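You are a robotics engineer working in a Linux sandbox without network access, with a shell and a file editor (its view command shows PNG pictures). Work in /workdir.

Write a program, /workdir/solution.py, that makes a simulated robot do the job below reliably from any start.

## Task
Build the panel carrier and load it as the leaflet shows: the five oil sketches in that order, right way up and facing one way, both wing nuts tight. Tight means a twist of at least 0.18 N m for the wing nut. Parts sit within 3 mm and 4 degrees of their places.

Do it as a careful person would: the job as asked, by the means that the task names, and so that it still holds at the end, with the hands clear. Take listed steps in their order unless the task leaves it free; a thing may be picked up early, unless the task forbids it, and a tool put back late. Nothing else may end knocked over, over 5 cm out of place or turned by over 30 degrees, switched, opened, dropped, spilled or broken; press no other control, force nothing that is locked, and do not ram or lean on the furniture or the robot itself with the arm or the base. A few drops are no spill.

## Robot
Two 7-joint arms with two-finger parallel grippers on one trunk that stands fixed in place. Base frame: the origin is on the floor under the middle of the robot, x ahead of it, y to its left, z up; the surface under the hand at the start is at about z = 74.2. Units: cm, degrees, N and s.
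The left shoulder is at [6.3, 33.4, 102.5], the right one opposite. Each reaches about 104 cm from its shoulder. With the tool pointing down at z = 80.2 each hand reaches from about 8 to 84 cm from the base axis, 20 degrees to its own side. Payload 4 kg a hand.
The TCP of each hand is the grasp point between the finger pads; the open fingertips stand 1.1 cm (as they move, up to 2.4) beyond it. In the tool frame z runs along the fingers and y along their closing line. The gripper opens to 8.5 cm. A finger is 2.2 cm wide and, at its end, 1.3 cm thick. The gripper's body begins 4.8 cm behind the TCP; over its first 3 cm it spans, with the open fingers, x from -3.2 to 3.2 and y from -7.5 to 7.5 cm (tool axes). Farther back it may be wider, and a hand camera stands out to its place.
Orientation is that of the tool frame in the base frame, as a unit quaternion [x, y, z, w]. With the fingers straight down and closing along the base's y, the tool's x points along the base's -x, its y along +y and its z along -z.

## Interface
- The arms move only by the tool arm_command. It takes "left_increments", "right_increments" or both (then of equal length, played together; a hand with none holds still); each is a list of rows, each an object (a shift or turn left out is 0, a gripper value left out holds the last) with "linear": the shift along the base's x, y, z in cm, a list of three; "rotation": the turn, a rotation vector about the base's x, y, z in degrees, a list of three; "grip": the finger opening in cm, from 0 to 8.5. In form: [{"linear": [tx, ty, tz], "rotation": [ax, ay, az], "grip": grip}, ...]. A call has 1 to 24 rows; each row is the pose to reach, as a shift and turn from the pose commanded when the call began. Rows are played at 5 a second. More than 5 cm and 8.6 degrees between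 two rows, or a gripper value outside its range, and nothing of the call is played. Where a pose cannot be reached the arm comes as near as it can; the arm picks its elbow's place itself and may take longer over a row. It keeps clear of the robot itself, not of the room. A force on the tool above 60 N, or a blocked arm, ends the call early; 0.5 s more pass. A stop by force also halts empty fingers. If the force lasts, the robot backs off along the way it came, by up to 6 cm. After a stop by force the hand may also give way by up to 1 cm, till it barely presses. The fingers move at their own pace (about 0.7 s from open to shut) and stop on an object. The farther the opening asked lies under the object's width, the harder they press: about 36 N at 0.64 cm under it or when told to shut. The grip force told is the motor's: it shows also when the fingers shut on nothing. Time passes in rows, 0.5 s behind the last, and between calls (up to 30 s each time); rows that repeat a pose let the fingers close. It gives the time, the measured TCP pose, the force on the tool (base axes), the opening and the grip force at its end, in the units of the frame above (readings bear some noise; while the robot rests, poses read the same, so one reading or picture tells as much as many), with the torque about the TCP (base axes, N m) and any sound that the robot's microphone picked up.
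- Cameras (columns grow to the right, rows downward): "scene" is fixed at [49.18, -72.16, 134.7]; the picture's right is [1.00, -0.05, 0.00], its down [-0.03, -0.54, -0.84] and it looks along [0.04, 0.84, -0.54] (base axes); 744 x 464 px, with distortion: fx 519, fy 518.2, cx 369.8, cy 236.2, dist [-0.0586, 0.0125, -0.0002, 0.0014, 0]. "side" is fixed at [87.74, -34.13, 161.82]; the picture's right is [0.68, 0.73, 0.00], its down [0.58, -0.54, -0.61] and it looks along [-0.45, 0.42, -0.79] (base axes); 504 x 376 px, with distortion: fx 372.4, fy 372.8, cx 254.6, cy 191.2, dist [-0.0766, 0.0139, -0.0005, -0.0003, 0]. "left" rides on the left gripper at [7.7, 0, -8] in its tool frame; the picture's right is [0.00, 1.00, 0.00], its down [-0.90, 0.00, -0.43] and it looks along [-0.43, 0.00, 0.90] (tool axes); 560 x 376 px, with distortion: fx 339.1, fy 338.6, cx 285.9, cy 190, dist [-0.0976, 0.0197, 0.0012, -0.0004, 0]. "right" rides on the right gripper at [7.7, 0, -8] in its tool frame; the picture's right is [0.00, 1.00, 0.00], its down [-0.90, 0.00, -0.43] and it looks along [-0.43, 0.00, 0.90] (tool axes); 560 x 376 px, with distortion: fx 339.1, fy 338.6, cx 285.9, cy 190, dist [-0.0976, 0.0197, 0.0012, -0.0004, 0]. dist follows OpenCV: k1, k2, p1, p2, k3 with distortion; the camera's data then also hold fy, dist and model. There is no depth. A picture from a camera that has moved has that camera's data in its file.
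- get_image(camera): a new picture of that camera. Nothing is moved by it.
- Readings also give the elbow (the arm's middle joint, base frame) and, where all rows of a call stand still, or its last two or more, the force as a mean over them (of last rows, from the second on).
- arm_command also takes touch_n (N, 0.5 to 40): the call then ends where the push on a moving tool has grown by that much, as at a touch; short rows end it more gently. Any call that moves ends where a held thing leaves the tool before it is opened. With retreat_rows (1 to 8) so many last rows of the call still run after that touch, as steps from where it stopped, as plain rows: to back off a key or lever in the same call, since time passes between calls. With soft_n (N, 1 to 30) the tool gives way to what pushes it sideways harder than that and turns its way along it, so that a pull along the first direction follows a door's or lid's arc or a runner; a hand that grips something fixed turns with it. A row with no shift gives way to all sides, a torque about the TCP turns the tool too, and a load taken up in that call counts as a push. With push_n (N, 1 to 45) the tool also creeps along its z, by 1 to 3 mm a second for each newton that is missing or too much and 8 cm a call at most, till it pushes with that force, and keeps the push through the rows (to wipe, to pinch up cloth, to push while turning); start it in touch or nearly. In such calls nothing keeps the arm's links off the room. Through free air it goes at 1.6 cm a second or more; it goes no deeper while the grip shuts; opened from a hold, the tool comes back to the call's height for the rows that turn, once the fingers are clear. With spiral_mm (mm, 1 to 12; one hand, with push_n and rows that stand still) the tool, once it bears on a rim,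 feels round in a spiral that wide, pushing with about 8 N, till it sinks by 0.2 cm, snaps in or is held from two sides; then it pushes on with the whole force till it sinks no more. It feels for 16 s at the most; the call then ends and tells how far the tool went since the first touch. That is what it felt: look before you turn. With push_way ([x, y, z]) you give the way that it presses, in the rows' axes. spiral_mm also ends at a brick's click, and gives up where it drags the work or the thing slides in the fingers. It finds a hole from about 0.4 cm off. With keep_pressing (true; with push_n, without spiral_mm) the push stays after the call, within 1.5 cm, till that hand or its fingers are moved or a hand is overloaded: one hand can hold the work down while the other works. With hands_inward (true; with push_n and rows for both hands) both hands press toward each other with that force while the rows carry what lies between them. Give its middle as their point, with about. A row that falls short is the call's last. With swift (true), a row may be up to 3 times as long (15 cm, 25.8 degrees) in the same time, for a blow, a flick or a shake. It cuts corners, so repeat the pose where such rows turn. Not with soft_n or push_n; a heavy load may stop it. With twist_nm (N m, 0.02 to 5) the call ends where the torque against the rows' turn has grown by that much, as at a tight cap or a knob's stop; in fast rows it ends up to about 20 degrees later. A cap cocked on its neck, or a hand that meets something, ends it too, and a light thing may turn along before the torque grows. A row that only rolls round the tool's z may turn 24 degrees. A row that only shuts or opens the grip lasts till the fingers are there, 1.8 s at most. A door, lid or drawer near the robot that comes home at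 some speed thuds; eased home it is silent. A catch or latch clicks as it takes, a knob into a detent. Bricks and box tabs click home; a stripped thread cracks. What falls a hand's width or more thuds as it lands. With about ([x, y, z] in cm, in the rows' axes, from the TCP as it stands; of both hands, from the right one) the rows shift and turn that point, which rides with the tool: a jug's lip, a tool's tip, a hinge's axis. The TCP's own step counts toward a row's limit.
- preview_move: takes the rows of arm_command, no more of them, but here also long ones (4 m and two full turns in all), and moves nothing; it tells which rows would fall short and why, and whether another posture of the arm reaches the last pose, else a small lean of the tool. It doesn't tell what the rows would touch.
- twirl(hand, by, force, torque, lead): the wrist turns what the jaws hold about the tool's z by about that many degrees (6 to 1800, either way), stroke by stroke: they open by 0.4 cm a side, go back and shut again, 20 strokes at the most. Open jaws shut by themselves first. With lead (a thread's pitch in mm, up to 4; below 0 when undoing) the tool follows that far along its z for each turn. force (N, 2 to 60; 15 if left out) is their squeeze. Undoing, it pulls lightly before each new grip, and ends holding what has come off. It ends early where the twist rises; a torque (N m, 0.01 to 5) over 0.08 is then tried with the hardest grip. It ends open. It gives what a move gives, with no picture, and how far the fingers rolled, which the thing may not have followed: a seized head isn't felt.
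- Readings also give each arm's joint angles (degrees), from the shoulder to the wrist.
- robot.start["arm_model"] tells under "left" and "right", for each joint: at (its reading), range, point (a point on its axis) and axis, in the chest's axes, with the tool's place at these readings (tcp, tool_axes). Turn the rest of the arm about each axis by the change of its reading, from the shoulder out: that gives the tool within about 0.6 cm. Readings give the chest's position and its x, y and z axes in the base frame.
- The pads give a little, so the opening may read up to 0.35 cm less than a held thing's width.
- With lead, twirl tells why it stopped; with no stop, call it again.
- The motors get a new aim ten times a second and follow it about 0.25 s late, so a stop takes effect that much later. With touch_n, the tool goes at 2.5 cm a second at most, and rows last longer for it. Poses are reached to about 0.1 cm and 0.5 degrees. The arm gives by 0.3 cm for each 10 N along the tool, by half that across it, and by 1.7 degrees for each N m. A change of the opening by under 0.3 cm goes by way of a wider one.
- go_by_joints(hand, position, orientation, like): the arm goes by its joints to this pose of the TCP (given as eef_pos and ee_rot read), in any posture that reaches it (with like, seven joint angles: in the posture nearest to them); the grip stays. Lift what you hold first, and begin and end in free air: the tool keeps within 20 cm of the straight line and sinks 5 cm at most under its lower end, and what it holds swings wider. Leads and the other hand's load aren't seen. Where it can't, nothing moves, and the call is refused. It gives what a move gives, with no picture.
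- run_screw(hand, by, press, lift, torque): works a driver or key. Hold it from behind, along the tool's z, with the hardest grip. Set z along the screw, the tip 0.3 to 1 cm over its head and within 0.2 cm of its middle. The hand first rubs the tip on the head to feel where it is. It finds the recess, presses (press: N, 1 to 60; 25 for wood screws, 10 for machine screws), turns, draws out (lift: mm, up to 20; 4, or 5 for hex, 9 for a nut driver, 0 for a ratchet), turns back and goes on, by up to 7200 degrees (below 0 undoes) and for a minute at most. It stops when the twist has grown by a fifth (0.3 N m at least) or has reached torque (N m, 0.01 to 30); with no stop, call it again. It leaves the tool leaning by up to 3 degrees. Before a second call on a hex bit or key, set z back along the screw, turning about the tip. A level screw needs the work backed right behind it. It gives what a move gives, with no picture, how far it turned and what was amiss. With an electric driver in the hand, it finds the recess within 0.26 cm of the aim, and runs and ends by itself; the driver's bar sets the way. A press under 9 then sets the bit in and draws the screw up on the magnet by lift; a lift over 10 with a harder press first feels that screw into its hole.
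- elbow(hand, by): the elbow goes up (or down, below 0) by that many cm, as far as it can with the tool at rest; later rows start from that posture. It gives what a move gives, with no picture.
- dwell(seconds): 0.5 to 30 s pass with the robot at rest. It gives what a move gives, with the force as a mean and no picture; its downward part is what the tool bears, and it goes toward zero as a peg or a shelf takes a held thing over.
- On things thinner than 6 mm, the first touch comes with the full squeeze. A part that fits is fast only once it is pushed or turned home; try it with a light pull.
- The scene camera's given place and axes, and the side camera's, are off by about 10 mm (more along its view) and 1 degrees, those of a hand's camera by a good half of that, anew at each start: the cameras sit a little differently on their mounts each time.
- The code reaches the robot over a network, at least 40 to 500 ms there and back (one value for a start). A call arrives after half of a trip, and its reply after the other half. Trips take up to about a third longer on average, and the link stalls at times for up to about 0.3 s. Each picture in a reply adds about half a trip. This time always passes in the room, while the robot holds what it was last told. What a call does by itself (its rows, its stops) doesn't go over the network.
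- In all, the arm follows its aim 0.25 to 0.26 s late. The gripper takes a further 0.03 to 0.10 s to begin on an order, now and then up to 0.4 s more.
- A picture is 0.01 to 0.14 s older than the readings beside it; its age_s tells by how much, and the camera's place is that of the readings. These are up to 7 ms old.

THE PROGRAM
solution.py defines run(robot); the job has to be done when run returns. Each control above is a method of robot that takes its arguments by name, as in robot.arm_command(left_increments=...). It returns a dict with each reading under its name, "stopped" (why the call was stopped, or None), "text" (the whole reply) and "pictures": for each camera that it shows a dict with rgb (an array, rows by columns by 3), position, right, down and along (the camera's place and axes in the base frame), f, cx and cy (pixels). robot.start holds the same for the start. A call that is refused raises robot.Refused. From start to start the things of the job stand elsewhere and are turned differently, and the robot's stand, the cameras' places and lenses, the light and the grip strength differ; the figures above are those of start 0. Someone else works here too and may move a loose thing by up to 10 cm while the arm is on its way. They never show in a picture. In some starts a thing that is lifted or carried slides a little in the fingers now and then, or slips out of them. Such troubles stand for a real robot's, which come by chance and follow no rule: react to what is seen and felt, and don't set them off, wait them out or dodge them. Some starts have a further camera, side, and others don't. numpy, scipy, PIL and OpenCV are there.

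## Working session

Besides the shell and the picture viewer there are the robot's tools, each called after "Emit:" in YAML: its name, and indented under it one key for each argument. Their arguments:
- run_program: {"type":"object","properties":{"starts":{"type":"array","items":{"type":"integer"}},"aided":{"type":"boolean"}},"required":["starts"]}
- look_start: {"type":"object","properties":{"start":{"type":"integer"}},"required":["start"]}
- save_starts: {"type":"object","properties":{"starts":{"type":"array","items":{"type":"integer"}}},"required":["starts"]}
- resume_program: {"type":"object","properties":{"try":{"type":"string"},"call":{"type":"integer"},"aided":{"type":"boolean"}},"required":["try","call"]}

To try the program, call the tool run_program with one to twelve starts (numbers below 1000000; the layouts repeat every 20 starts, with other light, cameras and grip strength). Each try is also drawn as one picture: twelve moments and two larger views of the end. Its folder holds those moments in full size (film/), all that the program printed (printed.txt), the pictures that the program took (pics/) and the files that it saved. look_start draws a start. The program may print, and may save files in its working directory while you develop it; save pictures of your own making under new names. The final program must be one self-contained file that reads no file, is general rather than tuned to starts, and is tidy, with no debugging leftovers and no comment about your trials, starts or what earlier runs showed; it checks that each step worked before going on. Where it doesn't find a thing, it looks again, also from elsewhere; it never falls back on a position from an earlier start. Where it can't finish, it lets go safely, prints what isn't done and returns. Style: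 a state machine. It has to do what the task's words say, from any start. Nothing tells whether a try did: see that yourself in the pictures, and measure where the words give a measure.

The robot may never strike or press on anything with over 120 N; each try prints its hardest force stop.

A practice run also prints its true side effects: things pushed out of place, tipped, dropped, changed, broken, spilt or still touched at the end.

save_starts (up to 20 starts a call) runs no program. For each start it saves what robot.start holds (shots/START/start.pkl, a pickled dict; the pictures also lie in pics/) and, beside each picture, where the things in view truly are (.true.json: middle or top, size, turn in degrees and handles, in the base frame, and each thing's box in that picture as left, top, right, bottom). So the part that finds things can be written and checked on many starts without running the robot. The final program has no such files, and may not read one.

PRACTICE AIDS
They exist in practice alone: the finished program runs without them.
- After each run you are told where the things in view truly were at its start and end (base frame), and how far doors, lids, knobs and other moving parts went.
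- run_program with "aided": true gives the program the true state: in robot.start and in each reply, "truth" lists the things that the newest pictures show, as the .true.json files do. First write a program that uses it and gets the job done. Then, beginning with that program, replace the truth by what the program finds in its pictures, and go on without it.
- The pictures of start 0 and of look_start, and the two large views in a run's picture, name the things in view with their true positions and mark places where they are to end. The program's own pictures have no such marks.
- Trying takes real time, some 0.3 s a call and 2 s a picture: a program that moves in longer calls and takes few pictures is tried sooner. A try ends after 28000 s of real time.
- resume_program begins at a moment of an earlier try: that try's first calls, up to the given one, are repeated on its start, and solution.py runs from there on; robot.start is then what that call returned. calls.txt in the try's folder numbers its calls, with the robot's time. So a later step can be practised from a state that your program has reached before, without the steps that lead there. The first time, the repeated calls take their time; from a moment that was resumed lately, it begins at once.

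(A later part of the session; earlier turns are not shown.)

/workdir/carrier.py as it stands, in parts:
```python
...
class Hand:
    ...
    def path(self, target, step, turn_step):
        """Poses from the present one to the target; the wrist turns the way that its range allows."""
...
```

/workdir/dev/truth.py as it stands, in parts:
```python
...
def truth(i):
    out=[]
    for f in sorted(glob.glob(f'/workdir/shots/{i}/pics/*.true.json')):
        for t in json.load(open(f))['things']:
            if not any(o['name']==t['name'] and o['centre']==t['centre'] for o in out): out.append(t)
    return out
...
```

```bash
cd /workdir; sed -n 1,330p src/g_job.py
```

```text
# ---------------------------------------------------------------- the job

ORDER = ('purple', 'blue', 'green', 'yellow', 'red')
# (point on the table, twist, pitch, distance) for the left hand; the right one takes the mirror image.
SURVEY = [((54, 14), 40, -3, 47), ((44, 30), 100, -25, 44), ((46, 14), 140, 5, 32), ((50, 16), 180, -25, 45),
          ((44, 26), 220, 0, 32), ((46, 6), 260, -25, 44), ((52, 24), 320, -10, 36)]
PARKED, WATCHED = np.array([34.0, 55.0, 110.0]), np.array([48.0, 0.0, 0.0])
# Sketches and the handle go in one end first; ENDS is how far their ends lie from their middle.
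ENDS = {SKETCH: 7.5, HANDLE: ROD_X}
# The offsets at which an end is tried in turn: across the part, and for a round hole along it too.
ACROSS = [(0, y) for y in (0, 0, 0.11, -0.11, 0.22, -0.22)]
AROUND = ACROSS[:4] + [(0.11, 0), (-0.11, 0), (0.12, 0.12), (-0.12, -0.12), (-0.12, 0.12), (0.12, -0.12)]
FINGER_END = 2.1
SOCKET, SOCKET_TIPS, SOCKET_LAG = 1.2, 1.45, 21.0
TIGHT = 0.26
MOST_SETBACKS = 8


class Setback(Exception):
    """A step did not work out. thing: what has to be looked for again; again: the state to go on with at once."""

    def __init__(self, reason, thing=None, again=None):
        super().__init__(reason)
        self.thing, self.again = thing, again


class Job:
    """The state machine: each state is a method that returns the name of the next one."""

    def __init__(self, robot):
        self.robot = robot
        self.hands = [Hand(robot, name) for name in ('right', 'left')]
        self.scene = Scene(74.2)
        self.scene.order = ORDER
        self.hand, self.holder, self.transfer = self.hands[0], None, None
        self.tight, self.strokes = [], 0
        self.missing, self.setbacks, self.surveys = None, 0, 0

    def run(self, state='survey'):
        while state:
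            try:
                state = getattr(self, state)()
            except (Setback, self.robot.Refused) as trouble:
                print(f'{state}: {trouble}')
                self.note('SETBACK', state, trouble)
                self.missing = getattr(trouble, 'thing', None)
                self.setbacks += 1
                after = {'give_up': 'finish', 'finish': None}
                onward = getattr(trouble, 'again', None) or 'recover'
                state = after.get(state, onward if self.setbacks <= MOST_SETBACKS else 'give_up')

    # ------------------------------------------------------------ moving about

    @property
    def held(self):
        """The part in the hand that is in use, as a list of one or none."""
        return [self.transfer.part] if self.hand is self.holder else []

    def other(self, hand):
        return self.hands[hand is self.hands[0]]

    def use(self, hand):
        """Gets the other hand out of this one's way."""
        self.park(self.other(hand))
        self.hand = hand

    def park(self, hand):
        """Takes a hand to its side of the table, from where its camera overlooks the work."""
        position = PARKED * (1, hand.side, 1)
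        if np.linalg.norm(hand.tool[:3, 3] - position) > 3:
            self.hand, (x, y, _) = hand, WATCHED - position
            self.travel(pointing_down(position, math.degrees(math.atan2(y, x)), 52))

    def load(self):
        """The held part's solids, in the tool's frame."""
        return [apply(inverse(self.transfer.grasp), solid) for part in self.held for solid in part.shape.solids]

    def overhead(self, tool):
        """The pose over this one at which the hand and its load clear everything on the table."""
        scene, corners = self.scene, np.vstack(hand_solids(self.hand.opening) + self.load())
        tops = [apply(thing.pose, thing.shape.corners)[:, 2].max() for thing in scene.others(scene.leaflet, *self.held)]
        level = max(tops + [scene.table_z + ROD_TOP]) + (4.0 if self.held else 2.0)
        for _ in range(2):
            tool = self.hand.within_reach(lifted(tool, max(0.0, level - apply(tool, corners)[:, 2].min())))
        return tool

    def go(self, target, **options):
        stopped = self.hand.move(target, **options)
        self.expect_held()
        if stopped:
            raise Setback(f'a move was stopped: {stopped}')

    def gripping(self):
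        return -0.3 < self.transfer.hand.opening - self.transfer.grip.width < 0.2

    def expect_held(self):
        if self.held and not self.gripping():
            self.note('LOST', self.transfer.held_pose(), self.hand.opening, self.hand.reading['stopped'])
            raise Setback(f'the {self.transfer.part.name} left the fingers', self.transfer.part)

    def rise(self):
        top = self.overhead(self.hand.tool)
        if top[2, 3] > self.hand.tool[2, 3] + 0.2:
            self.go(top, rest=0)

    def travel(self, target, grip=None):
        """Goes up, across and, feeling for anything in the way, down to a pose."""
        self.rise()
        if not self.held:
            self.hand.unwind()
        top = self.overhead(target)
        high_enough = top[2, 3] < target[2, 3] + 0.2
        self.go(top, grip=grip, rest=2 if high_enough else 0)
        if not high_enough:
            self.go(target, step=1.0, rest=2, touch_n=8)

    # ------------------------------------------------------------ looking

    def look_from(self, target, twist, pitch, span):
        hand = self.hand
        self.travel(self.overhead(hand.viewpoint(target, hand.bearing(target) + twist, pitch, span)))
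        return self.view()

    def view(self):
        view = self.hand.view()
        view.fingers = Solids(view.fingers.solids + self.load())
        return view

    def see_loose(self, part, views):
        fit = self.scene.fit_loose(part, part.pose, views)
        self.note('loose', part.name, inverse(part.pose) @ fit.pose, fit.support, fit.cross_support)
        if fit.support < LEAST_SUPPORT:
            raise Setback(f'the {part.name} is not where it was', part)
        part.pose = fit.pose

    def see_carrier(self, views):
        scene = self.scene
        fit = scene.fit_carrier(scene.base.pose, views, *self.held)
        self.note('carrier', inverse(scene.base.pose) @ fit.pose, fit.support, fit.cross_support)
        if fit.support < LEAST_SUPPORT - 0.08:
            raise Setback('the carrier is not where it was', scene.base)
        scene.move_carrier(fit.pose)

    def fit_held(self, view, freedom, reach, slide=np.eye(4), **options):
        """Fits the held part, which may have moved about the point between the pads."""
        transfer = self.transfer
        pads = apply(transfer.grasp, (0, 0, 1.0))
        guess = transfer.held_pose() @ pose(pads) @ slide @ pose(-pads)
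        return fit_edges(alone(transfer.part.shape), guess, [view], freedom, reach=reach, pivot=pads, **options)

    def measure_held(self):
        """Measures where along its length the part is held."""
        transfer = self.transfer
        fit = self.fit_held(self.hand.view(), (0.1, 0.1, 0.01, 0.1, 0.05, 0.1), 9, colour=transfer.part.colour)
        change = inverse(transfer.held_pose()) @ fit.pose
        self.note('held', change, fit.support, fit.cross_support)
        transfer.grasp = pose((-change[0, 3], 0, 0)) @ transfer.grasp

    def side_view(self):
        """A picture by the parked hand, set true on the carrier."""
        scene, hand = self.scene, self.hand
        view = self.other(hand).view()
        view.fingers = Solids(view.fingers.solids + [apply(inverse(view.tool) @ hand.tool, solid)
                                                     for solid in fingers(hand.opening)])
        held = Thing('held', self.transfer.part.shape, self.transfer.held_pose())
        fit = fit_edges(scene.carrier_parts(), scene.base.pose, [view], (0.1, 0.1, 0.1, 0.01, 0.01, 0.01),
                        [held] + scene.others(*scene.carrier, *self.held), 4)
        view.told = scene.base.pose @ inverse(fit.pose) @ view.told
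        return view

    def follow_slide(self):
        """Sees from the side how far the part has slid down or turned in the fingers. Returns whether it showed."""
        transfer, view = self.transfer, self.side_view()
        drops, others = np.arange(0, max(0.1, transfer.overlap()), 1.0), self.scene.others(transfer.part)
        for pitches in ((0,), (0, -7, 7, -14, 14)):
            fits = [self.fit_held(view, (0.03, 0.03, 0.5, 0.03, 2.0, 0.03), 7, pose(-drop * UP, (0, pitch, 0)), others=others)
                    for pitch in pitches for drop in drops]
            fit = max(fits, key=lambda fit: fit.support + 0.05 * (fit is fits[0]))
            self.note('side', inverse(transfer.held_pose()) @ fit.pose, fit.support, [round(f.support, 2) for f in fits[:9]])
            if fit.support > LEAST_SUPPORT:
                transfer.grasp = inverse(fit.pose) @ self.hand.tool
                return True
        return False

    def look_at_held(self):
        """Measures how the part sits in the fingers now. Returns the holding hand's picture."""
        transfer, part, view = self.transfer, self.transfer.part, self.hand.view()
        level_known = part.shape is not NUT and self.follow_slide()
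        freedom = (0.01, 0.07, 0.01 if level_known else 0.3, 1.0 if part.shape is HANDLE else 0.03, 0.05, 0.1)
        fits = [self.fit_held(view, freedom, 6, pose(-drop * UP), colour=part.colour)
                for drop in np.arange(0, 0.1 if level_known else max(0.1, transfer.overlap() - 0.3), 0.35)]
        fit = max(fits, key=lambda fit: fit.support + fit.cross_support / 2 + 0.05 * (fit is fits[0]))
        drop = transfer.held_pose()[2, 3] - fit.pose[2, 3]
        self.note('slide', inverse(transfer.held_pose()) @ fit.pose, fit.support, fit.cross_support)
        if fit.support < 0.25:
            raise Setback(f'the {part.name} has moved in the fingers')
        transfer.grasp = inverse(fit.pose if drop > 0.2 else lifted(fit.pose, drop)) @ self.hand.tool
        view.fingers = Solids(view.fingers.solids + self.load())
        return view

    # ------------------------------------------------------------ states: finding things

    def survey(self):
        """Looks over the whole table with both hands, each time from slightly different places."""
        scene, views, heights = self.scene, [], []
        offset = apply(upright((0, 0, 0), 140 * self.surveys), (5 * (self.surveys > 0), 0, 0))
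        self.surveys += 1
        for hand in self.hands:
            self.use(hand)
            stops = [((x, y * hand.side, scene.table_z) + offset, 180 + hand.side * (twist - 180), pitch, span)
                     for (x, y), twist, pitch, span in SURVEY]
            stops.sort(key=lambda stop: stop[1], reverse=bool(hand.wrist > 180))
            own = [self.look_from(*stop) for stop in stops]
            views += own
            if not hand.eye.calibrated:
                result = calibrate(hand.eye, own, scene.table_z)
                self.note('calibration', hand.name, result)
                if not result:
                    raise Setback(f'the {hand.name} camera saw too little of the table')
                heights.append(result[0])
                hand.eye.calibrated = True
        if heights:
            scene.table_z = float(np.mean(heights))
        if not scene.search_carrier(views):
            raise Setback('the base was not found')
        unseen = scene.search_loose(scene.loose(), views)
        self.note('found', *[(t.name, t.pose) for t in scene.things], 'unseen', *[t.name for t in unseen])
        needed = [thing.name for thing in unseen if thing.pose is None or thing in next_parts(scene)]
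        if needed:
            raise Setback(f'not found: {", ".join(needed)}')
        self.choose_front()
        return 'choose'

    def choose_front(self):
        """Either long side of the empty carrier can be its front; takes the one that is easier to load."""
        scene = self.scene
        if any(part.colour for part in scene.carrier):
            return
        fronts = [scene.base.pose, scene.base.pose @ HALF_TURN]
        costs = []
        for scene.base.pose in fronts:
            plans = [plan_fitting(scene, self.hands, [sketch]) for sketch in scene.sketches.values()]
            costs.append(sum(option.cost if option else 1000 for option in plans))
        scene.base.pose = fronts[np.argmin(costs)]

    def search(self):
        """Looks round the place where the missing thing was last seen."""
        scene, thing = self.scene, self.missing
        centre = np.r_[(scene.stand if thing.colour else thing).pose[:2, 3], scene.table_z + 5]
        twists = sorted((70, 140, 220, 290), reverse=bool(self.hand.wrist > 180))
        views = [self.look_from(centre, twist, -15, 38) for twist in twists]
        reach = 25 if thing.colour else 16
        region = centre[:2] - reach, centre[:2] + reach
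        if thing is scene.base:
            if not scene.search_carrier(views, region, *self.held):
                raise Setback('the carrier was not found nearby', thing if self.held else None)
            return 'carry' if self.held else 'choose'
        sought = [other for other in scene.loose() if other.colour] if thing.colour else [thing]
        unseen = scene.search_loose(sought, views, region)
        self.note('search', thing.name, thing.pose, 'unseen', *[t.name for t in unseen])
        return 'survey' if thing in unseen else 'choose'

    # ------------------------------------------------------------ states: fitting a part

    def choose(self):
        scene = self.scene
        if any(nut in scene.carrier and nut not in self.tight for nut in scene.nuts):
            return 'straddle'
        parts = next_parts(scene)
        if not parts:
            return 'finish'
        self.transfer = plan_fitting(scene, self.hands, parts) or plan_relay(scene, self.hands, parts[0])
        if not self.transfer:
            raise Setback(f'no way was found to fit the {parts[0].name}')
        self.note('transfer', self.transfer.part.name, self.transfer.hand.name, self.transfer.part.pose, self.transfer.seat, self.transfer.grasp, self.transfer.cost)
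        return 'pick'

    def pick(self):
        transfer = self.transfer
        hand, part, grip = transfer.hand, transfer.part, transfer.grip
        self.use(hand)
        over = transfer.overlap() + 1.5
        before = pose(part.pose[:3, :3] @ (0, -9 if part.colour else 0, 0))
        self.travel(hand.within_reach(before @ transfer.take(over + 7)), grip.opening)
        views = [self.view()]
        self.see_loose(part, views)
        self.note('facing', part.colour and self.scene.facing(part, part.pose, views))
        if part.colour and self.scene.facing(part, part.pose, views) < 0:
            part.pose = part.pose @ HALF_TURN
            raise Setback(f'the {part.name} faces the other way', again='choose')
        self.travel(transfer.take(over))
        views.append(self.view())
        self.see_loose(part, views[1:])
        self.see_loose(part, views)
        self.go(transfer.take(over - 0.8), rest=0)
        if hand.move(transfer.take(), step=0.5, touch_n=4):
            raise Setback(f'the fingers met something beside the {part.name}', part)
        hand.set_grip(0)
        self.note('gripped', hand.opening, hand.reading[hand.name + '_grasp_force'], inverse(transfer.take()) @ hand.tool)
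        if not self.gripping():
            raise Setback(f'the fingers did not close on the {part.name}', part)
        self.holder = hand
        # The pads square the part up; only what lies in their plane is kept of the tool's error.
        error = inverse(transfer.take()) @ hand.tool
        transfer.grasp = transfer.grasp @ pose(error[:3, 3] * (1, 0, 1), turn_of(error) * (0, 1, 0))
        self.measure_held()
        return 'lift'

    def lift(self):
        """Draws the part straight up from its place, unless something else comes up with it."""
        transfer, hand, start = self.transfer, self.hand, self.hand.tool
        caught = hand.shift(LIFT * UP, step=0.5, rest=0, touch_n=4 if transfer.part.shape is BOARD else 2.5)
        self.note('lifted', caught, hand.force, hand.reading[hand.name + '_grasp_force'])
        self.expect_held()
        if caught:
            hand.move(start, step=0.5, touch_n=8)
            hand.set_grip(transfer.grip.opening)
            raise Setback(f'the {transfer.part.name} is caught', transfer.part)
        return 'carry' if transfer.fitting else 'set_down'

    def carry(self):
        """Takes the part over its seat, looking at it and at the carrier from two places."""
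        transfer, views = self.transfer, []
        for shift in transfer.grip.looks:
            hover = transfer.put(transfer.entry + 2.2)
            hover = pose(pointing_down((0, 0, 0), lean_and_yaw(hover)[1])[:3, :2] @ shift) @ hover
            if views:
                self.go(hover, step=1.0, rest=2, touch_n=8)
```

```bash
cd /workdir; sed -n 330,600p src/g_job.py; cat dev/devrun.py
```

```text
                self.go(hover, step=1.0, rest=2, touch_n=8)
            else:
                self.travel(self.overhead(hover))
            views.append(self.look_at_held())
            self.see_carrier(views)
        return {BOARD: 'thread_board', NUT: 'start_nut'}.get(transfer.part.shape, 'insert')

    def line_up(self):
        """Brings the part just over its way in."""
        transfer = self.transfer
        for _ in range(3):
            self.hand.move(transfer.put(transfer.entry + 0.25), touch_n=3)
            error = transfer.misfit()
            self.note('align', error, self.hand.reading['stopped'])
            if np.abs(error[:2, 3]).max() < 0.06 and np.abs(turn_of(error)).max() < 0.4:
                break

    def lower(self, by, step, touch):
        """Lowers the held part until it touches. Returns how far it then is over its seat."""
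        stopped = self.hand.shift((0, 0, -by), step=step, touch_n=touch)
        self.note('lower', stopped, self.transfer.misfit(), self.hand.force, self.hand.torque)
        self.expect_held()
        return self.transfer.misfit()[2, 3]

    def feel_round(self, push, width):
        self.hand.play([self.hand.tool] * 4, push_n=push, spiral_mm=width, push_way=[0, 0, -1])
        self.note('spiral', self.hand.reading['stopped'], self.transfer.misfit(), self.hand.force)
        self.expect_held()
        return self.transfer.misfit()[2, 3]

    def thread_board(self):
        """Sets the board's bore on its rod."""
        transfer = self.transfer
        for _ in range(3):
            self.line_up()
            if self.lower(1.2, 0.15, 2) < transfer.entry - 0.5 or self.feel_round(6, 3) < transfer.entry - 0.5:
                return 'seat'
        raise Setback('the board did not go on its rod')

    def insert(self):
        """Puts a part in with one end first. It probes lightly, as a push on one end turns it in the fingers."""
        transfer, hand = self.transfer, self.hand
        reach, entry = ENDS[transfer.part.shape], transfer.host.pose @ lifted(transfer.seat, transfer.entry)
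        corner = pose((math.copysign(reach, apply(transfer.grasp, CAMERA_MOUNT[:3, 3])[0]), 0, 0))
        inward = -np.sign(corner[0, 3])

        def tool(first, sideways, rise):
            """The first end at this place over the way in, and the second end that much to the side and higher."""
            turn = inward * np.degrees([0, -rise, sideways]) / (2 * reach)
            return entry @ corner @ pose(np.multiply(first, (inward, 1, 1)), turn) @ inverse(corner) @ transfer.grasp

        def probe(start, end):
            """Returns the heights of both ends where it touched, or None."""
            hand.move(start, touch_n=3)
            stopped = hand.move(end, step=0.12, turn_step=0.5, rest=0, touch_n=1.5)
            self.expect_held()
            ends = apply(inverse(entry) @ transfer.held_pose(), [corner[:3, 3], -corner[:3, 3]])
            self.note('probe', bool(stopped), (ends - [corner[:3, 3], -corner[:3, 3]]).ravel())
            return ends[:, 2] if stopped else None

        # A sketch's first corner is kept clear of its groove's floor, and then drawn toward it to free the other.
        clear, offsets = (0.12, ACROSS) if transfer.part.colour else (0.0, AROUND)
        level, over = 0.0, 0.9
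        for x, y in offsets:
            touch = probe(tool((x + clear, y, level + over), 0, 1.6), tool((x + clear, y, level - 0.7), 0, 1.6))
            if touch is None or touch[0] < -0.45:
                break
            level, over = max(0.0, touch[0]), 0.3
        else:
            raise Setback(f'the {transfer.part.name} did not go in')
        for count, (_, sideways) in enumerate(ACROSS):
            along = x - clear * (0.5 + 0.4 * count)
            touch = probe(tool((along, y, level - 0.7), sideways, 1.1), tool((along, y, level - 1.1), sideways, 0))
            if touch is None or touch[1] < level - 0.6:
                return 'seat'
        raise Setback(f'the {transfer.part.name} went in with one end only')

    def seat(self):
        """Slides the part down into its seat; a board that stands on the housing's rim is wiggled in.

        A sketch is let go a little earlier, since only the fingers' ends fit between it and its neighbour.
        """
        transfer, hand = self.transfer, self.hand
        for attempt in range(7 if transfer.part.shape is BOARD else 3):
            height = transfer.misfit()[2, 3]
            if attempt and transfer.part.shape is BOARD and height < 1:
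                wiggle = [upright((0, 0.15 * math.sin(4 * angle), 0), (1 + attempt) * math.sin(angle))
                          for angle in np.linspace(0, 2 * np.pi, 22)]
                seat = lifted(transfer.host.pose @ transfer.seat, height)
                hand.play([seat @ step @ transfer.grasp for step in wiggle], push_n=5, push_way=[0, 0, -1])
                self.note('wiggle', hand.reading['stopped'], transfer.misfit(), hand.force)
                self.go(transfer.put(transfer.misfit()[2, 3] + 0.3))
            elif attempt:
                self.go(transfer.put(height + 0.2))
            short = transfer.overlap() - FINGER_END if transfer.part.colour else -0.7
            height = self.lower(transfer.misfit()[2, 3] - short, 0.4, 3.5 + 2 * min(attempt, 2))
            if height > max(short, 0) + 0.25:
                self.look_at_held()
                height = transfer.misfit()[2, 3]
            if height < -0.55 and not transfer.part.colour:
                raise Setback(f'the {transfer.part.name} met no seat', self.scene.base)
            if height < max(short, 0) + 0.25:
                return 'release'
        raise Setback(f'the {transfer.part.name} did not go home')

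    def release(self):
        scene, transfer = self.scene, self.transfer
        part = transfer.part
        self.hand.set_grip(0.9 if part.colour else transfer.grip.opening)
        self.holder = None
        part.pose = transfer.host.pose @ transfer.seat
        if transfer.fitting:
            scene.carrier.append(part)
        self.go(lifted(self.hand.tool, transfer.overlap() + 3), step=1.0, rest=2)
        return 'check' if transfer.fitting else 'choose'

    def check(self):
        """Sees that the part sits in its seat."""
        scene, part = self.scene, self.transfer.part
        for twist in (None, 130, 230):
            views = [self.look_from(part.pose[:3, 3], twist, -15, 36) if twist else self.view()]
            fit = fit_edges(alone(part.shape), part.pose, views, IN_CARRIER, scene.others(part), colour=part.colour)
            self.note('check', part.name, inverse(part.pose) @ fit.pose, fit.support, fit.cross_support)
            if fit.support > LEAST_SUPPORT:
                self.setbacks = 0
                self.see_carrier(views)
                return 'choose'
        scene.carrier.remove(part)
        raise Setback(f'the {part.name} is not in its seat', part)

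    def set_down(self):
        """Stands the part on its spot outside the carrier."""
        transfer = self.transfer
        self.travel(transfer.put(transfer.entry + 2.5))
        self.lower(transfer.entry + 3.5, 0.2, 3)
        return 'release'

    # ------------------------------------------------------------ states: the wing nuts

    def start_nut(self):
        """Gives the nut its first half turn on the rod, and tries it with a light pull."""
        scene, transfer, hand = self.scene, self.transfer, self.hand
        self.line_up()
        if self.lower(1.1, 0.12, 2) < transfer.entry - 0.6:
            raise Setback('the nut missed the rod', scene.base)
        if self.setbacks:
            self.feel_round(5, 2)
        axis = pose(transfer.held_pose()[:3, 3])
        hand.play([axis @ upright((0, 0, 0), -8 * k) @ inverse(axis) @ hand.tool for k in range(1, 24)],
                  push_n=4, push_way=[0, 0, -1])
        self.note('turned', hand.reading['stopped'], transfer.misfit(), hand.force, hand.torque)
        held = hand.shift((0, 0, 0.8), step=0.1, touch_n=2.5)
        self.note('pull', held, transfer.misfit(), hand.force)
        if not (held and self.gripping()):
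            raise Setback('the nut did not take the thread')
        transfer.part.pose = scene.base.pose @ transfer.seat @ upright((0, 0, transfer.entry - 0.15), yaw_of(transfer.misfit()))
        scene.carrier.append(transfer.part)
        self.holder, self.setbacks, self.strokes = None, 0, 0
        hand.set_grip(transfer.grip.opening)
        return 'straddle'

    def loose_nut(self):
        return next(nut for nut in self.scene.nuts if nut in self.scene.carrier and nut not in self.tight)

    def socket_pose(self, nut, height=0.0, turn=0.0):
        """The tool's pose with the fingers on both sides of the wings, and room in the wrist for a stroke."""
        tool = lifted(nut.pose, height + SOCKET_TIPS + fingertip(SOCKET)) @ pointing_down((0, 0, 0), turn)
        return tool if 160 < self.hand.twist(tool) <= 340 else tool @ HALF_TURN

    def straddle(self):
        """Looks at the carrier and brings the open fingers down over the nut's wings."""
        hand, nut = self.hand, self.loose_nut()
        if distance(hand.tool, nut.pose) > 1:
            self.travel(self.socket_pose(nut, 1.5), 2.4)
        else:
            self.go(lifted(hand.tool, 1.6), grip=2.4, rest=0)
            self.go(self.socket_pose(nut, 1.5), rest=2)
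        self.see_carrier([self.view()])
        for turn in (0, 60, -60):
            self.go(self.socket_pose(nut, 1.4, turn))
            if not hand.move(self.socket_pose(nut, 0, turn), step=0.35, touch_n=3):
                hand.set_grip(SOCKET)
                return 'stroke'
            self.go(lifted(hand.tool, 1.0), rest=0)
        raise Setback('the fingers did not get over the wings', self.scene.base)

    def stroke(self):
        """Turns the nut by half a turn, or until it resists."""
        hand, nut = self.hand, self.loose_nut()
        end = max(hand.twist(hand.tool) - 180 - SOCKET_LAG, 40)
        while (left := hand.twist(hand.tool) - end) > 5:
            stopped = hand.roll(-left, 20 if self.strokes < 7 else 9, twist_nm=0.12)
            self.note('stroke', self.strokes, stopped, inverse(nut.pose) @ hand.tool, hand.force, hand.torque, hand.opening)
            if (stopped or abs(hand.torque[2]) > 0.1) and self.tighten():
                self.tight.append(nut)
                break
        self.strokes += 1
        sunk = min(THREAD_PITCH / 2, nut.pose[2, 3] - self.scene.table_z - NUT_SEAT_Z)
        nut.pose = upright(nut.pose[:3, 3] - sunk * UP, lean_and_yaw(hand.tool)[1] + SOCKET_LAG)
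        if nut in self.tight:
            self.go(hand.tool, grip=2.4)
            self.go(lifted(hand.tool, 3), step=1.0)
            self.setbacks = 0
            return 'choose'
        if self.strokes > 40:
            raise Setback('the nut does not come tight')
        if self.strokes % 4 == 0:
            return 'straddle'
        hand.roll(SOCKET_LAG / 3, 8)
        self.go(lifted(hand.tool, 1.4), rest=0)
        hand.roll(hand.twist(self.socket_pose(nut)) - hand.twist(hand.tool), 22)
        self.go(self.socket_pose(nut, 1.3), rest=0)
        return 'straddle' if hand.move(self.socket_pose(nut), step=0.35, touch_n=3) else 'stroke'

    def tighten(self):
        """Turns on in small steps while the nut resists. Returns whether the twist reached the mark twice."""
        hand, twists = self.hand, []
        while hand.twist(hand.tool) > 15:
            step = 1.5 if twists and twists[-1] > TIGHT else 4
            hand.play([hand.tool @ upright((0, 0, 0), step)] * 3)
            twists.append(abs(hand.torque[2]))
            self.note('step', hand.twist(hand.tool), hand.force, hand.torque, hand.opening)
            if len(twists) > 1 and (min(twists[-2:]) > TIGHT or max(twists[-2:]) < 0.08):
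                return twists[-1] > TIGHT
        return False

    # ------------------------------------------------------------ states: trouble, and the end

    def recover(self):
        """Backs out of whatever went wrong, and has the scene or the held part looked at again."""
        transfer = self.transfer
        if self.holder and self.gripping():
            self.use(self.holder)
            if transfer.misfit()[2, 3] < transfer.entry + 1 and distance(transfer.held_pose(), transfer.put()) < 4:
                self.hand.shift((0, 0, transfer.entry + 1 - transfer.misfit()[2, 3]), step=0.5, touch_n=12)
        else:
            self.holder = None
            if transfer and self.hand.opening < transfer.grip.opening:
                self.hand.set_grip(transfer.grip.opening)
        self.rise()
        if self.missing:
            return 'search'
        if self.held:
            return 'carry' if transfer.fitting else 'set_down'
        return 'survey'

    def give_up(self):
        """Puts a held part back where it was taken."""
        if self.holder and self.gripping():
            transfer, self.hand = self.transfer, self.holder
            transfer.host, transfer.seat = self.scene.table, transfer.part.pose
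            self.set_down()
            self.release()
        return 'finish'

    def finish(self):
        scene = self.scene
        undone = [f'{part.name} not fitted' for part in scene.sought if part not in scene.carrier + [scene.leaflet]]
        undone += ['nut not tight' for nut in scene.nuts if nut in scene.carrier and nut not in self.tight]
        print('Not done: ' + ', '.join(undone) if undone else 'The carrier is built and loaded, and both nuts are tight.')
        for hand in sorted(self.hands, key=lambda hand: hand is not self.hand):
            self.park(hand)


def run(robot):
    Job(robot).run()
"""Development wrapper: logs, counts calls and pickles the job at each state."""
import json, sys, pickle, os, time, traceback
sys.path.insert(0,'/workdir')
import carrier as C
import numpy as np
_play=C.Hand.play
def play(self,poses,*a,**k):
    r=_play(self,poses,*a,**k)
    if r=='fell short' and 'push_n' not in k: note(None,'FELL SHORT',poses[-1],self.tool,self.stretch(poses[-1]),self.twist(poses[-1]),self.reading[self.name+'_joint angles'],self.reading['text'][-250:])
    return r
C.Hand.play=play
np.set_printoptions(precision=2,suppress=True,linewidth=220)
class Counting:
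    def __init__(s,robot,n=0): s._r=robot; s.n=n; s.start=robot.start; s.Refused=robot.Refused; s.t=0; s.pics=0
    def __getattr__(s,k):
        f=getattr(s._r,k)
        def g(**kw):
            r=f(**kw); s.n+=1; s.t=r.get('t',s.t); s.pics+=k=='get_image'
            if k=='get_image' and isinstance(r.get('truth'),list): open('truth.jsonl','a').write(json.dumps([s.n,s.pics,r['truth']])+'\n')
            return r
        return g
    def __reduce__(s): return (int,(0,))
def fmt(w):
    if isinstance(w,np.ndarray) and w.shape==(4,4): return '['+' '.join(f'{v:.2f}' for v in w[:3,3])+' | '+' '.join(f'{v:.1f}' for v in C.turn_of(w))+']'
    if isinstance(w,float): return f'{w:.2f}'
    if isinstance(w,tuple): return '('+' '.join(map(fmt,w))+')'
    return str(w)
SURVEYS=2; LOG=None; R=None; T0=time.time()
def note(self,*w):
    print(f'{R.n} p{R.pics}',*map(fmt,w),file=LOG,flush=True)
C.Job.note=note
def shape_names(): return {id(v):k for k,v in vars(C).items() if isinstance(v,C.Shape)}
class P(pickle.Pickler):
    def persistent_id(s,o): return shape_names().get(id(o)) if isinstance(o,C.Shape) else None
class U(pickle.Unpickler):
    def persistent_load(s,k): return getattr(C,k)
def load(f): return U(open(f,'rb')).load()
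STATES='thread_board lift survey read_leaflet search choose pick carry insert seat release check set_down start_nut straddle stroke recover give_up finish inspect'.split()
def main(robot,resume=None,hook=None):
    global LOG,R
    LOG=open('log.txt','w'); R=Counting(robot); state='survey'
    if resume:
        job,state,R.n=load(resume); job.robot=R
        for h in job.hands:
            h.robot=R
            if 'left_eef_pos' in robot.start:
                old=h.tool; h.reading=robot.start; note(job,'resume diff',C.inverse(old)@h.tool)
    else: job=C.Job(R)
    for name in [n for n in STATES if hasattr(C.Job,n)]:
        def wrap(f,name=name):
            def g(self):
                for h in self.hands: h.reading={k:v for k,v in h.reading.items() if k!='pictures'}
                P(open(f's{R.n:04d}_{name}.pkl','wb')).dump((self,name,R.n))
                note(self,'==',name,f't={R.t:.0f} real={time.time()-T0:.0f}')
                return f(self)
            return g
        setattr(C.Job,name,wrap(getattr(C.Job,name)))
    _s=C.Job.survey
    def survey(self):
        if self.surveys>=SURVEYS: print('dev stop'); return None
        return _s(self)
    C.Job.survey=survey
    try:
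        if hook: hook(job,state)
        else: job.run(state)
    except Exception:
        traceback.print_exc(file=LOG); LOG.flush()
    note(job,'== end',f't={R.t:.0f} real={time.time()-T0:.0f}')
```

```bash
cd /workdir; ls runs | sed 's/_.*//' | uniq -c | tr '\n' ' '; echo; for d in runs/02[2-8]_*; do if [ -f $d/log.txt ]; then grep -H -E "LOST" $d/log.txt | cut -c1-220; fi; done; ls runs/028_start8 | head -30; cat dev/slide4.py; cat dev/lv.py
```

```text
      1 002       1 003       1 004       3 005      12 006       1 007       1 008       1 009       1 010       1 011       1 012       1 013       1 014       1 015       1 016       1 017       2 018       6 019       1 020      12 022       1 023       3 024       1 025       1 026       6 027      12 028 
runs/022_start2/log.txt:334 p72 LOST [48.37 27.06 82.10 | -0.0 -0.1 52.0] 0.96 None
runs/022_start2/log.txt:354 p78 LOST [48.39 27.20 82.22 | -0.1 -0.1 51.7] 0.98 None
runs/022_start2/log.txt:417 p91 LOST [28.58 -11.40 94.87 | 0.2 -0.5 -144.5] 0.00 stopped in row 12 (left hand): the held thing left the tool; the commanded pose is now the measured one
runs/022_start5/log.txt:258 p69 LOST [61.28 22.82 92.42 | 0.6 -0.8 90.4] 0.00 None
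runs/022_start5/log.txt:440 p124 LOST [63.87 18.42 77.77 | 0.0 -0.0 86.4] 0.00 stopped in row 9 (left hand): the held thing left the tool; the commanded pose is now the measured one
runs/022_start5/log.txt:441 p124 LOST [63.88 18.45 92.42 | 0.0 -0.0 86.4] 0.00 None
runs/022_start6/log.txt:163 p42 LOST [38.85 -8.13 94.60 | -0.2 -3.3 38.7] 0.00 stopped in row 7 (right hand): the held thing left the tool; the commanded pose is now the measured one
runs/022_start8/log.txt:43 p17 LOST [43.71 2.22 92.36 | 0.3 -0.2 125.3] 0.01 stopped in row 8 (right hand): the held thing left the tool; the commanded pose is now the measured one
runs/022_start8/log.txt:117 p35 LOST [46.85 -31.70 79.36 | 0.1 0.2 -78.0] 0.01 stopped in row 11 (right hand): the held thing left the tool; the commanded pose is now the measured one
runs/027_start2/log.txt:41 p17 LOST [30.66 4.49 81.77 | -0.0 -0.3 -152.9] 0.00 stopped in row 16 (right hand): the held thing left the tool; the commanded pose is now the measured one
runs/027_start22/log.txt:68 p23 LOST [44.45 -10.84 92.36 | 0.2 -0.1 70.8] 0.00 stopped in row 11 (right hand): the held thing left the tool; the commanded pose is now the measured one
runs/028_start7/log.txt:477 p111 LOST [63.87 4.11 95.18 | -2.6 -1.9 63.8] 0.00 None
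runs/028_start8/log.txt:95 p32 LOST [44.21 26.19 92.59 | -0.0 0.0 18.0] 0.00 None
runs/028_start8/log.txt:116 p39 LOST [47.32 17.95 92.20 | 0.1 0.1 -39.0] 0.01 stopped in row 9 (left hand): the held thing left the tool; the commanded pose is now the measured one
calls.txt
film
film.png
log.txt
pics
printed.txt
s0000_survey.pkl
s0031_choose.pkl
s0031_pick.pkl
s0043_lift.pkl
s0044_carry.pkl
s0052_thread_board.pkl
s0056_seat.pkl
s0058_release.pkl
s0060_check.pkl
s0061_choose.pkl
s0061_pick.pkl
s0072_lift.pkl
s0075_recover.pkl
s0076_search.pkl
s0084_choose.pkl
s0084_pick.pkl
s0093_lift.pkl
s0094_carry.pkl
s0095_recover.pkl
s0096_search.pkl
s0104_choose.pkl
s0104_pick.pkl
s0113_lift.pkl
s0114_carry.pkl
from lv import *
import re
devrun.LOG=open('/dev/null','w'); devrun.R=type('R',(),dict(n=0,pics=0))
N={'board':'end board','handle':'handle','nut':'wing nut'}
for tag in sys.argv[1:]:
    P=hp(tag); T={p:t for n,p,t in map(json.loads,open(rd(tag)+'/truth.jsonl'))}
    for l in open(rd(tag)+'/log.txt'):
        m=re.match(r'(\d+) p(\d+) == lift',l)
        if not m: continue
        call,p=int(m[1]),int(m[2]); job=load(f'{rd(tag)}/s{call:04d}_lift.pkl')[0]; t=job.transfer; h=t.hand; o=job.other(h); out=[]
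        if t.part.shape is NUT: continue
        g0=t.grasp.copy()
        for k in (1,3):
            if p+k+1>=len(P) or o.name not in P[p+k+1].split('/')[-1] or h.name not in P[p+k].split('/')[-1]: break
            v=view(P[p+k],job,t.grip.width); h.view=lambda:v; h.bias=inverse(h.read_pose())@v.tool
            w=view(P[p+k+1],job,8.5); o.view=lambda:w
            log=[]; job.note=lambda *w:log.append(w)
            try: job.look_at_held()
            except Setback: pass
            e=v.tool@inverse(g0); c=apply(e,t.part.shape.high/2*UP); est=inverse(e)@t.held_pose(); ec=apply(est,t.part.shape.high/2*UP)-t.part.shape.high/2*UP
            oo=[np.array(x['centre'])-c for x in T[p+k] if N.get(t.part.name,t.part.name) in x['name']]
            d=min(oo,key=np.linalg.norm)@e[:3,:3] if oo else [np.nan]*3
            out.append(f"x{ec[0]:.2f}({d[0]:.1f}) y{ec[1]:.2f} z{ec[2]:.2f}({d[2]:.1f}) p{turn_of(est)[1]:.1f} s{log[-2][2]:.2f} o{log[-1][2]:.2f}")
        print(tag[9:],t.part.name[:3],' | '.join(out).replace('-0.0)','0)').replace('(0.0)','(0)'),flush=True)
import sys, json, glob
sys.path[:0]=['/workdir','/workdir/dev']
from carrier import *
import devrun
from devrun import fmt, load
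def rundir(n): return glob.glob(f'/workdir/runs/{n:03d}_*')[0]
def state(n,call):
    return load(sorted(glob.glob(f'{rundir(n)}/s{call:04d}_*.pkl'))[-1])[0]
def pics(n): return sorted(glob.glob(rundir(n)+'/pics/*.png'),key=lambda f:int(f.split('/')[-1].split('_')[0]))
def view(f,job,opening):
    d=json.load(open(f[:-4]+'.json')); d['rgb']=cv2.imread(f)[...,::-1]
    return View(d,[h for h in job.hands if h.name in f.split('/')[-1]][0].eye,opening)
def draw(v,parts,place,others=(),sc=2,im=None,col=(0,0,255)):
    if im is None: im=cv2.resize(v.rgb[...,::-1],None,fx=sc,fy=sc,interpolation=cv2.INTER_CUBIC)
    p=edge_samples(parts,place,v,others)[:,:3]
    for q in (v.project(apply(place,p))+.5)*sc-.5: cv2.circle(im,(int(round(q[0])),int(round(q[1]))),1,col,-1)
    return im
def rd(tag): return glob.glob(f'/workdir/runs/{tag}')[0]
def hp(tag):
    """hand pictures of a run; index = p number in log"""
    P=sorted(glob.glob(rd(tag)+'/pics/*.png'),key=lambda f:int(f.split('/')[-1].split('_')[0]))
    n0=sum(1 for f in P[:4] if ('scene' in f or 'side' in f))+2
    return [None]+P[n0:]
def st(tag,call):
    F=sorted(glob.glob(rd(tag)+'/s[0-9]*.pkl')); F=[f for f in F if int(f.split('/')[-1][1:5])<=call]
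    return load(max(F,key=lambda f:(int(f.split('/')[-1][1:5]),os.path.getmtime(f))))[0]
import os
def mont(ims,cols,out='a',sc=1):
    ims=[cv2.resize(i,None,fx=sc,fy=sc,interpolation=cv2.INTER_AREA) for i in ims]
    H=max(i.shape[0] for i in ims);W=max(i.shape[1] for i in ims); rows=(len(ims)+cols-1)//cols
    M=np.zeros((H*rows,W*cols,3),np.uint8)
    for k,i in enumerate(ims): M[k//cols*H:k//cols*H+i.shape[0],k%cols*W:k%cols*W+i.shape[1]]=i
    cv2.imwrite(f'/workdir/view/{out}.png',M)
```

```bash
cd /workdir/dev; cat > lost.py <<'EOF'
from lv import *
import re
N={'board':'end board','handle':'handle','nut':'wing nut'}
for d in sorted(glob.glob('/workdir/runs/0*_*')):
    if not os.path.exists(d+'/log.txt') or d.split('/')[-1]<(sys.argv[1] if len(sys.argv)>1 else '0'): continue
    T=[json.loads(l) for l in open(d+'/truth.jsonl')] if os.path.exists(d+'/truth.jsonl') else []
    part=None; last=None
    for l in open(d+'/log.txt'):
        w=l.split()
        if len(w)>3 and w[2]=='transfer': part=w[3]
        if len(w)>3 and w[2]=='==' : last=w[3]
        if len(w)>3 and w[2]=='LOST':
            p=int(w[1][1:]); out=None
            for n,q,t in T:
                if q>p:
                    o=[x for x in t if N.get(part,part) in x['name']]
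                    if o and (out is None or len(o)>=len(out)): out=o
                    if q>p+4: break
            print(d.split('/')[-1],part,last,w[0],' '.join(w[3:6]),'->',[(x['centre'],x.get('yaw'),x.get('tilt')) for x in out or []])
EOF
python lost.py; sed -n 1,3p ../runs/028_start8/truth.jsonl | cut -c1-1500
```

```text
022_start2 handle lift 334 [48.37 27.06 82.10 -> [([48.4, 27.1, 76.7], 52.0, 0)]
022_start2 handle lift 354 [48.39 27.20 82.22 -> [([48.2, 27.2, 76.7], 51.0, 0)]
022_start2 nut carry 417 [28.58 -11.40 94.87 -> [([38.1, -3.1, 75.3], 21.0, 0), ([58.6, 2.1, 75.3], -65.0, 0)]
022_start5 handle carry 258 [61.28 22.82 92.42 -> [([63.8, 18.3, 76.7], -91.0, 0)]
022_start5 handle lift 440 [63.87 18.42 77.77 -> []
022_start5 handle finish 441 [63.88 18.45 92.42 -> []
022_start6 blue carry 163 [38.85 -8.13 94.60 -> [([45.7, -4.7, 76.0], -53.0, 82)]
022_start8 board carry 43 [43.71 2.22 92.36 -> [([42.6, 6.9, 79.6], 64.0, 0), ([44.8, 26.5, 79.6], -71.0, 0)]
022_start8 purple lift 117 [46.85 -31.70 79.36 -> [([46.9, -31.9, 79.8], -78.0, 0)]
027_start2 board lift 41 [30.66 4.49 81.77 -> [([32.8, 9.3, 75.4], -84.0, 90), ([30.3, 22.3, 75.4], -84.0, 90)]
027_start22 board carry 68 [44.45 -10.84 92.36 -> [([31.2, -10.0, 81.0], 177.0, 0), ([42.7, -5.2, 77.2], -60.0, 90)]
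028_start7 nut carry 477 [63.87 4.11 95.18 -> [([48.9, 2.9, 88.7], 37.0, 0), ([64.4, 9.8, 75.3], 85.0, 180)]
028_start8 board carry 95 [44.21 26.19 92.59 -> [([48.6, -17.6, 81.0], -87.0, 0), ([44.3, 26.0, 79.6], -72.0, 0)]
028_start8 board carry 116 [47.32 17.95 92.20 -> [([48.6, -17.6, 81.0], -87.0, 0), ([44.7, 14.9, 75.4], -10.0, 90)]
[4, 1, [{"name": "carrier base", "centre": [48.1, -9.5, 81.3], "size": [21.6, 11.6, 14.1], "yaw": -87.0, "tilt": 0, "foot_top_z": [74.2, 88.3]}, {"name": "grooved end board", "centre": [44.4, 10.6, 79.6], "size": [2.4, 11.2, 10.9], "yaw": 88.0, "tilt": 0, "foot_top_z": [74.2, 85.1]}, {"name": "grooved end board", "centre": [44.8, 26.5, 79.6], "size": [2.4, 11.2, 10.9], "yaw": -71.0, "tilt": 0, "foot_top_z": [74.2, 85.1]}, {"name": "purple oil sketch", "centre": [46.9, -31.7, 79.8], "size": [15.0, 0.4, 10.0], "yaw": -78.0, "tilt": 0, "foot_top_z": [74.8, 84.8]}, {"name": "blue oil sketch", "centre": [57.8, -29.3, 79.8], "size": [15.0, 0.4, 10.0], "yaw": -78.0, "tilt": 0, "foot_top_z": [74.8, 84.8]}, {"name": "green oil sketch", "centre": [41.4, -32.9, 79.8], "size": [15.0, 0.4, 10.0], "yaw": -78.0, "tilt": 0, "foot_top_z": [74.8, 84.8]}, {"name": "yellow oil sketch", "centre": [63.3, -28.2, 79.8], "size": [15.0, 0.4, 10.0], "yaw": -78.0, "tilt": 0, "foot_top_z": [74.8, 84.8]}, {"name": "red oil sketch", "centre": [52.4, -30.5, 79.8], "size": [15.0, 0.4, 10.0], "yaw": -78.0, "tilt": 0, "foot_top_z": [74.8, 84.8]}, {"name": "carrying handle", "centre": [58.6, 8.4, 76.7], "size": [20.8, 3.0, 5.1], "yaw": 89.0, "tilt": 0, "foot_top_z": [74.2, 79.3]}, {"name": "wing nut", "centre": [63.7, -0.1, 75.3], "size": [3.7, 1.7, 2.3], "yaw": -137.0, "tilt": 0, "foot_top_z": [74.2, 76.5]}, {"name": "wing nut", "centre": [61.2, -11.0, 75.3], "size": [3.7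, 1.7, 2.3], "yaw": 117.0, "tilt": 0, "
[6, 2, [{"name": "carrier base", "centre": [48.1, -9.5, 81.3], "size": [21.6, 11.6, 14.1], "yaw": -87.0, "tilt": 0, "foot_top_z": [74.2, 88.3]}, {"name": "grooved end board", "centre": [44.4, 10.6, 79.6], "size": [2.4, 11.2, 10.9], "yaw": 88.0, "tilt": 0, "foot_top_z": [74.2, 85.1]}, {"name": "grooved end board", "centre": [44.8, 26.5, 79.6], "size": [2.4, 11.2, 10.9], "yaw": -71.0, "tilt": 0, "foot_top_z": [74.2, 85.1]}, {"name": "purple oil sketch", "centre": [46.9, -31.7, 79.8], "size": [15.0, 0.4, 10.0], "yaw": -78.0, "tilt": 0, "foot_top_z": [74.8, 84.8]}, {"name": "blue oil sketch", "centre": [57.8, -29.3, 79.8], "size": [15.0, 0.4, 10.0], "yaw": -78.0, "tilt": 0, "foot_top_z": [74.8, 84.8]}, {"name": "green oil sketch", "centre": [41.4, -32.9, 79.8], "size": [15.0, 0.4, 10.0], "yaw": -78.0, "tilt": 0, "foot_top_z": [74.8, 84.8]}, {"name": "yellow oil sketch", "centre": [63.3, -28.2, 79.8], "size": [15.0, 0.4, 10.0], "yaw": -78.0, "tilt": 0, "foot_top_z": [74.8, 84.8]}, {"name": "red oil sketch", "centre": [52.4, -30.5, 79.8], "size": [15.0, 0.4, 10.0], "yaw": -78.0, "tilt": 0, "foot_top_z": [74.8, 84.8]}, {"name": "carrying handle", "centre": [58.6, 8.4, 76.7], "size": [20.8, 3.0, 5.1], "yaw": 89.0, "tilt": 0, "foot_top_z": [74.2, 79.3]}, {"name": "wing nut", "centre": [63.7, -0.1, 75.3], "size": [3.7, 1.7, 2.3], "yaw": -137.0, "tilt": 0, "foot_top_z": [74.2, 76.5]}, {"name": "wing nut", "centre": [61.2, -11.0, 75.3], "size": [3.7, 1.7, 2.3], "yaw": 117.0, "tilt": 0, "
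[8, 3, [{"name": "carrier base", "centre": [48.1, -9.5, 81.3], "size": [21.6, 11.6, 14.1], "yaw": -87.0, "tilt": 0, "foot_top_z": [74.2, 88.3]}, {"name": "grooved end board", "centre": [44.4, 10.6, 79.6], "size": [2.4, 11.2, 10.9], "yaw": 88.0, "tilt": 0, "foot_top_z": [74.2, 85.1]}, {"name": "grooved end board", "centre": [44.8, 26.5, 79.6], "size": [2.4, 11.2, 10.9], "yaw": -71.0, "tilt": 0, "foot_top_z": [74.2, 85.1]}, {"name": "purple oil sketch", "centre": [46.9, -31.7, 79.8], "size": [15.0, 0.4, 10.0], "yaw": -78.0, "tilt": 0, "foot_top_z": [74.8, 84.8]}, {"name": "blue oil sketch", "centre": [57.8, -29.3, 79.8], "size": [15.0, 0.4, 10.0], "yaw": -78.0, "tilt": 0, "foot_top_z": [74.8, 84.8]}, {"name": "green oil sketch", "centre": [41.4, -32.9, 79.8], "size": [15.0, 0.4, 10.0], "yaw": -78.0, "tilt": 0, "foot_top_z": [74.8, 84.8]}, {"name": "yellow oil sketch", "centre": [63.3, -28.2, 79.8], "size": [15.0, 0.4, 10.0], "yaw": -78.0, "tilt": 0, "foot_top_z": [74.8, 84.8]}, {"name": "red oil sketch", "centre": [52.4, -30.5, 79.8], "size": [15.0, 0.4, 10.0], "yaw": -78.0, "tilt": 0, "foot_top_z": [74.8, 84.8]}, {"name": "carrying handle", "centre": [58.6, 8.4, 76.7], "size": [20.8, 3.0, 5.1], "yaw": 89.0, "tilt": 0, "foot_top_z": [74.2, 79.3]}, {"name": "wing nut", "centre": [63.7, -0.1, 75.3], "size": [3.7, 1.7, 2.3], "yaw": -137.0, "tilt": 0, "foot_top_z": [74.2, 76.5]}, {"name": "wing nut", "centre": [61.2, -11.0, 75.3], "size": [3.7, 1.7, 2.3], "yaw": 117.0, "tilt": 0, "
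```

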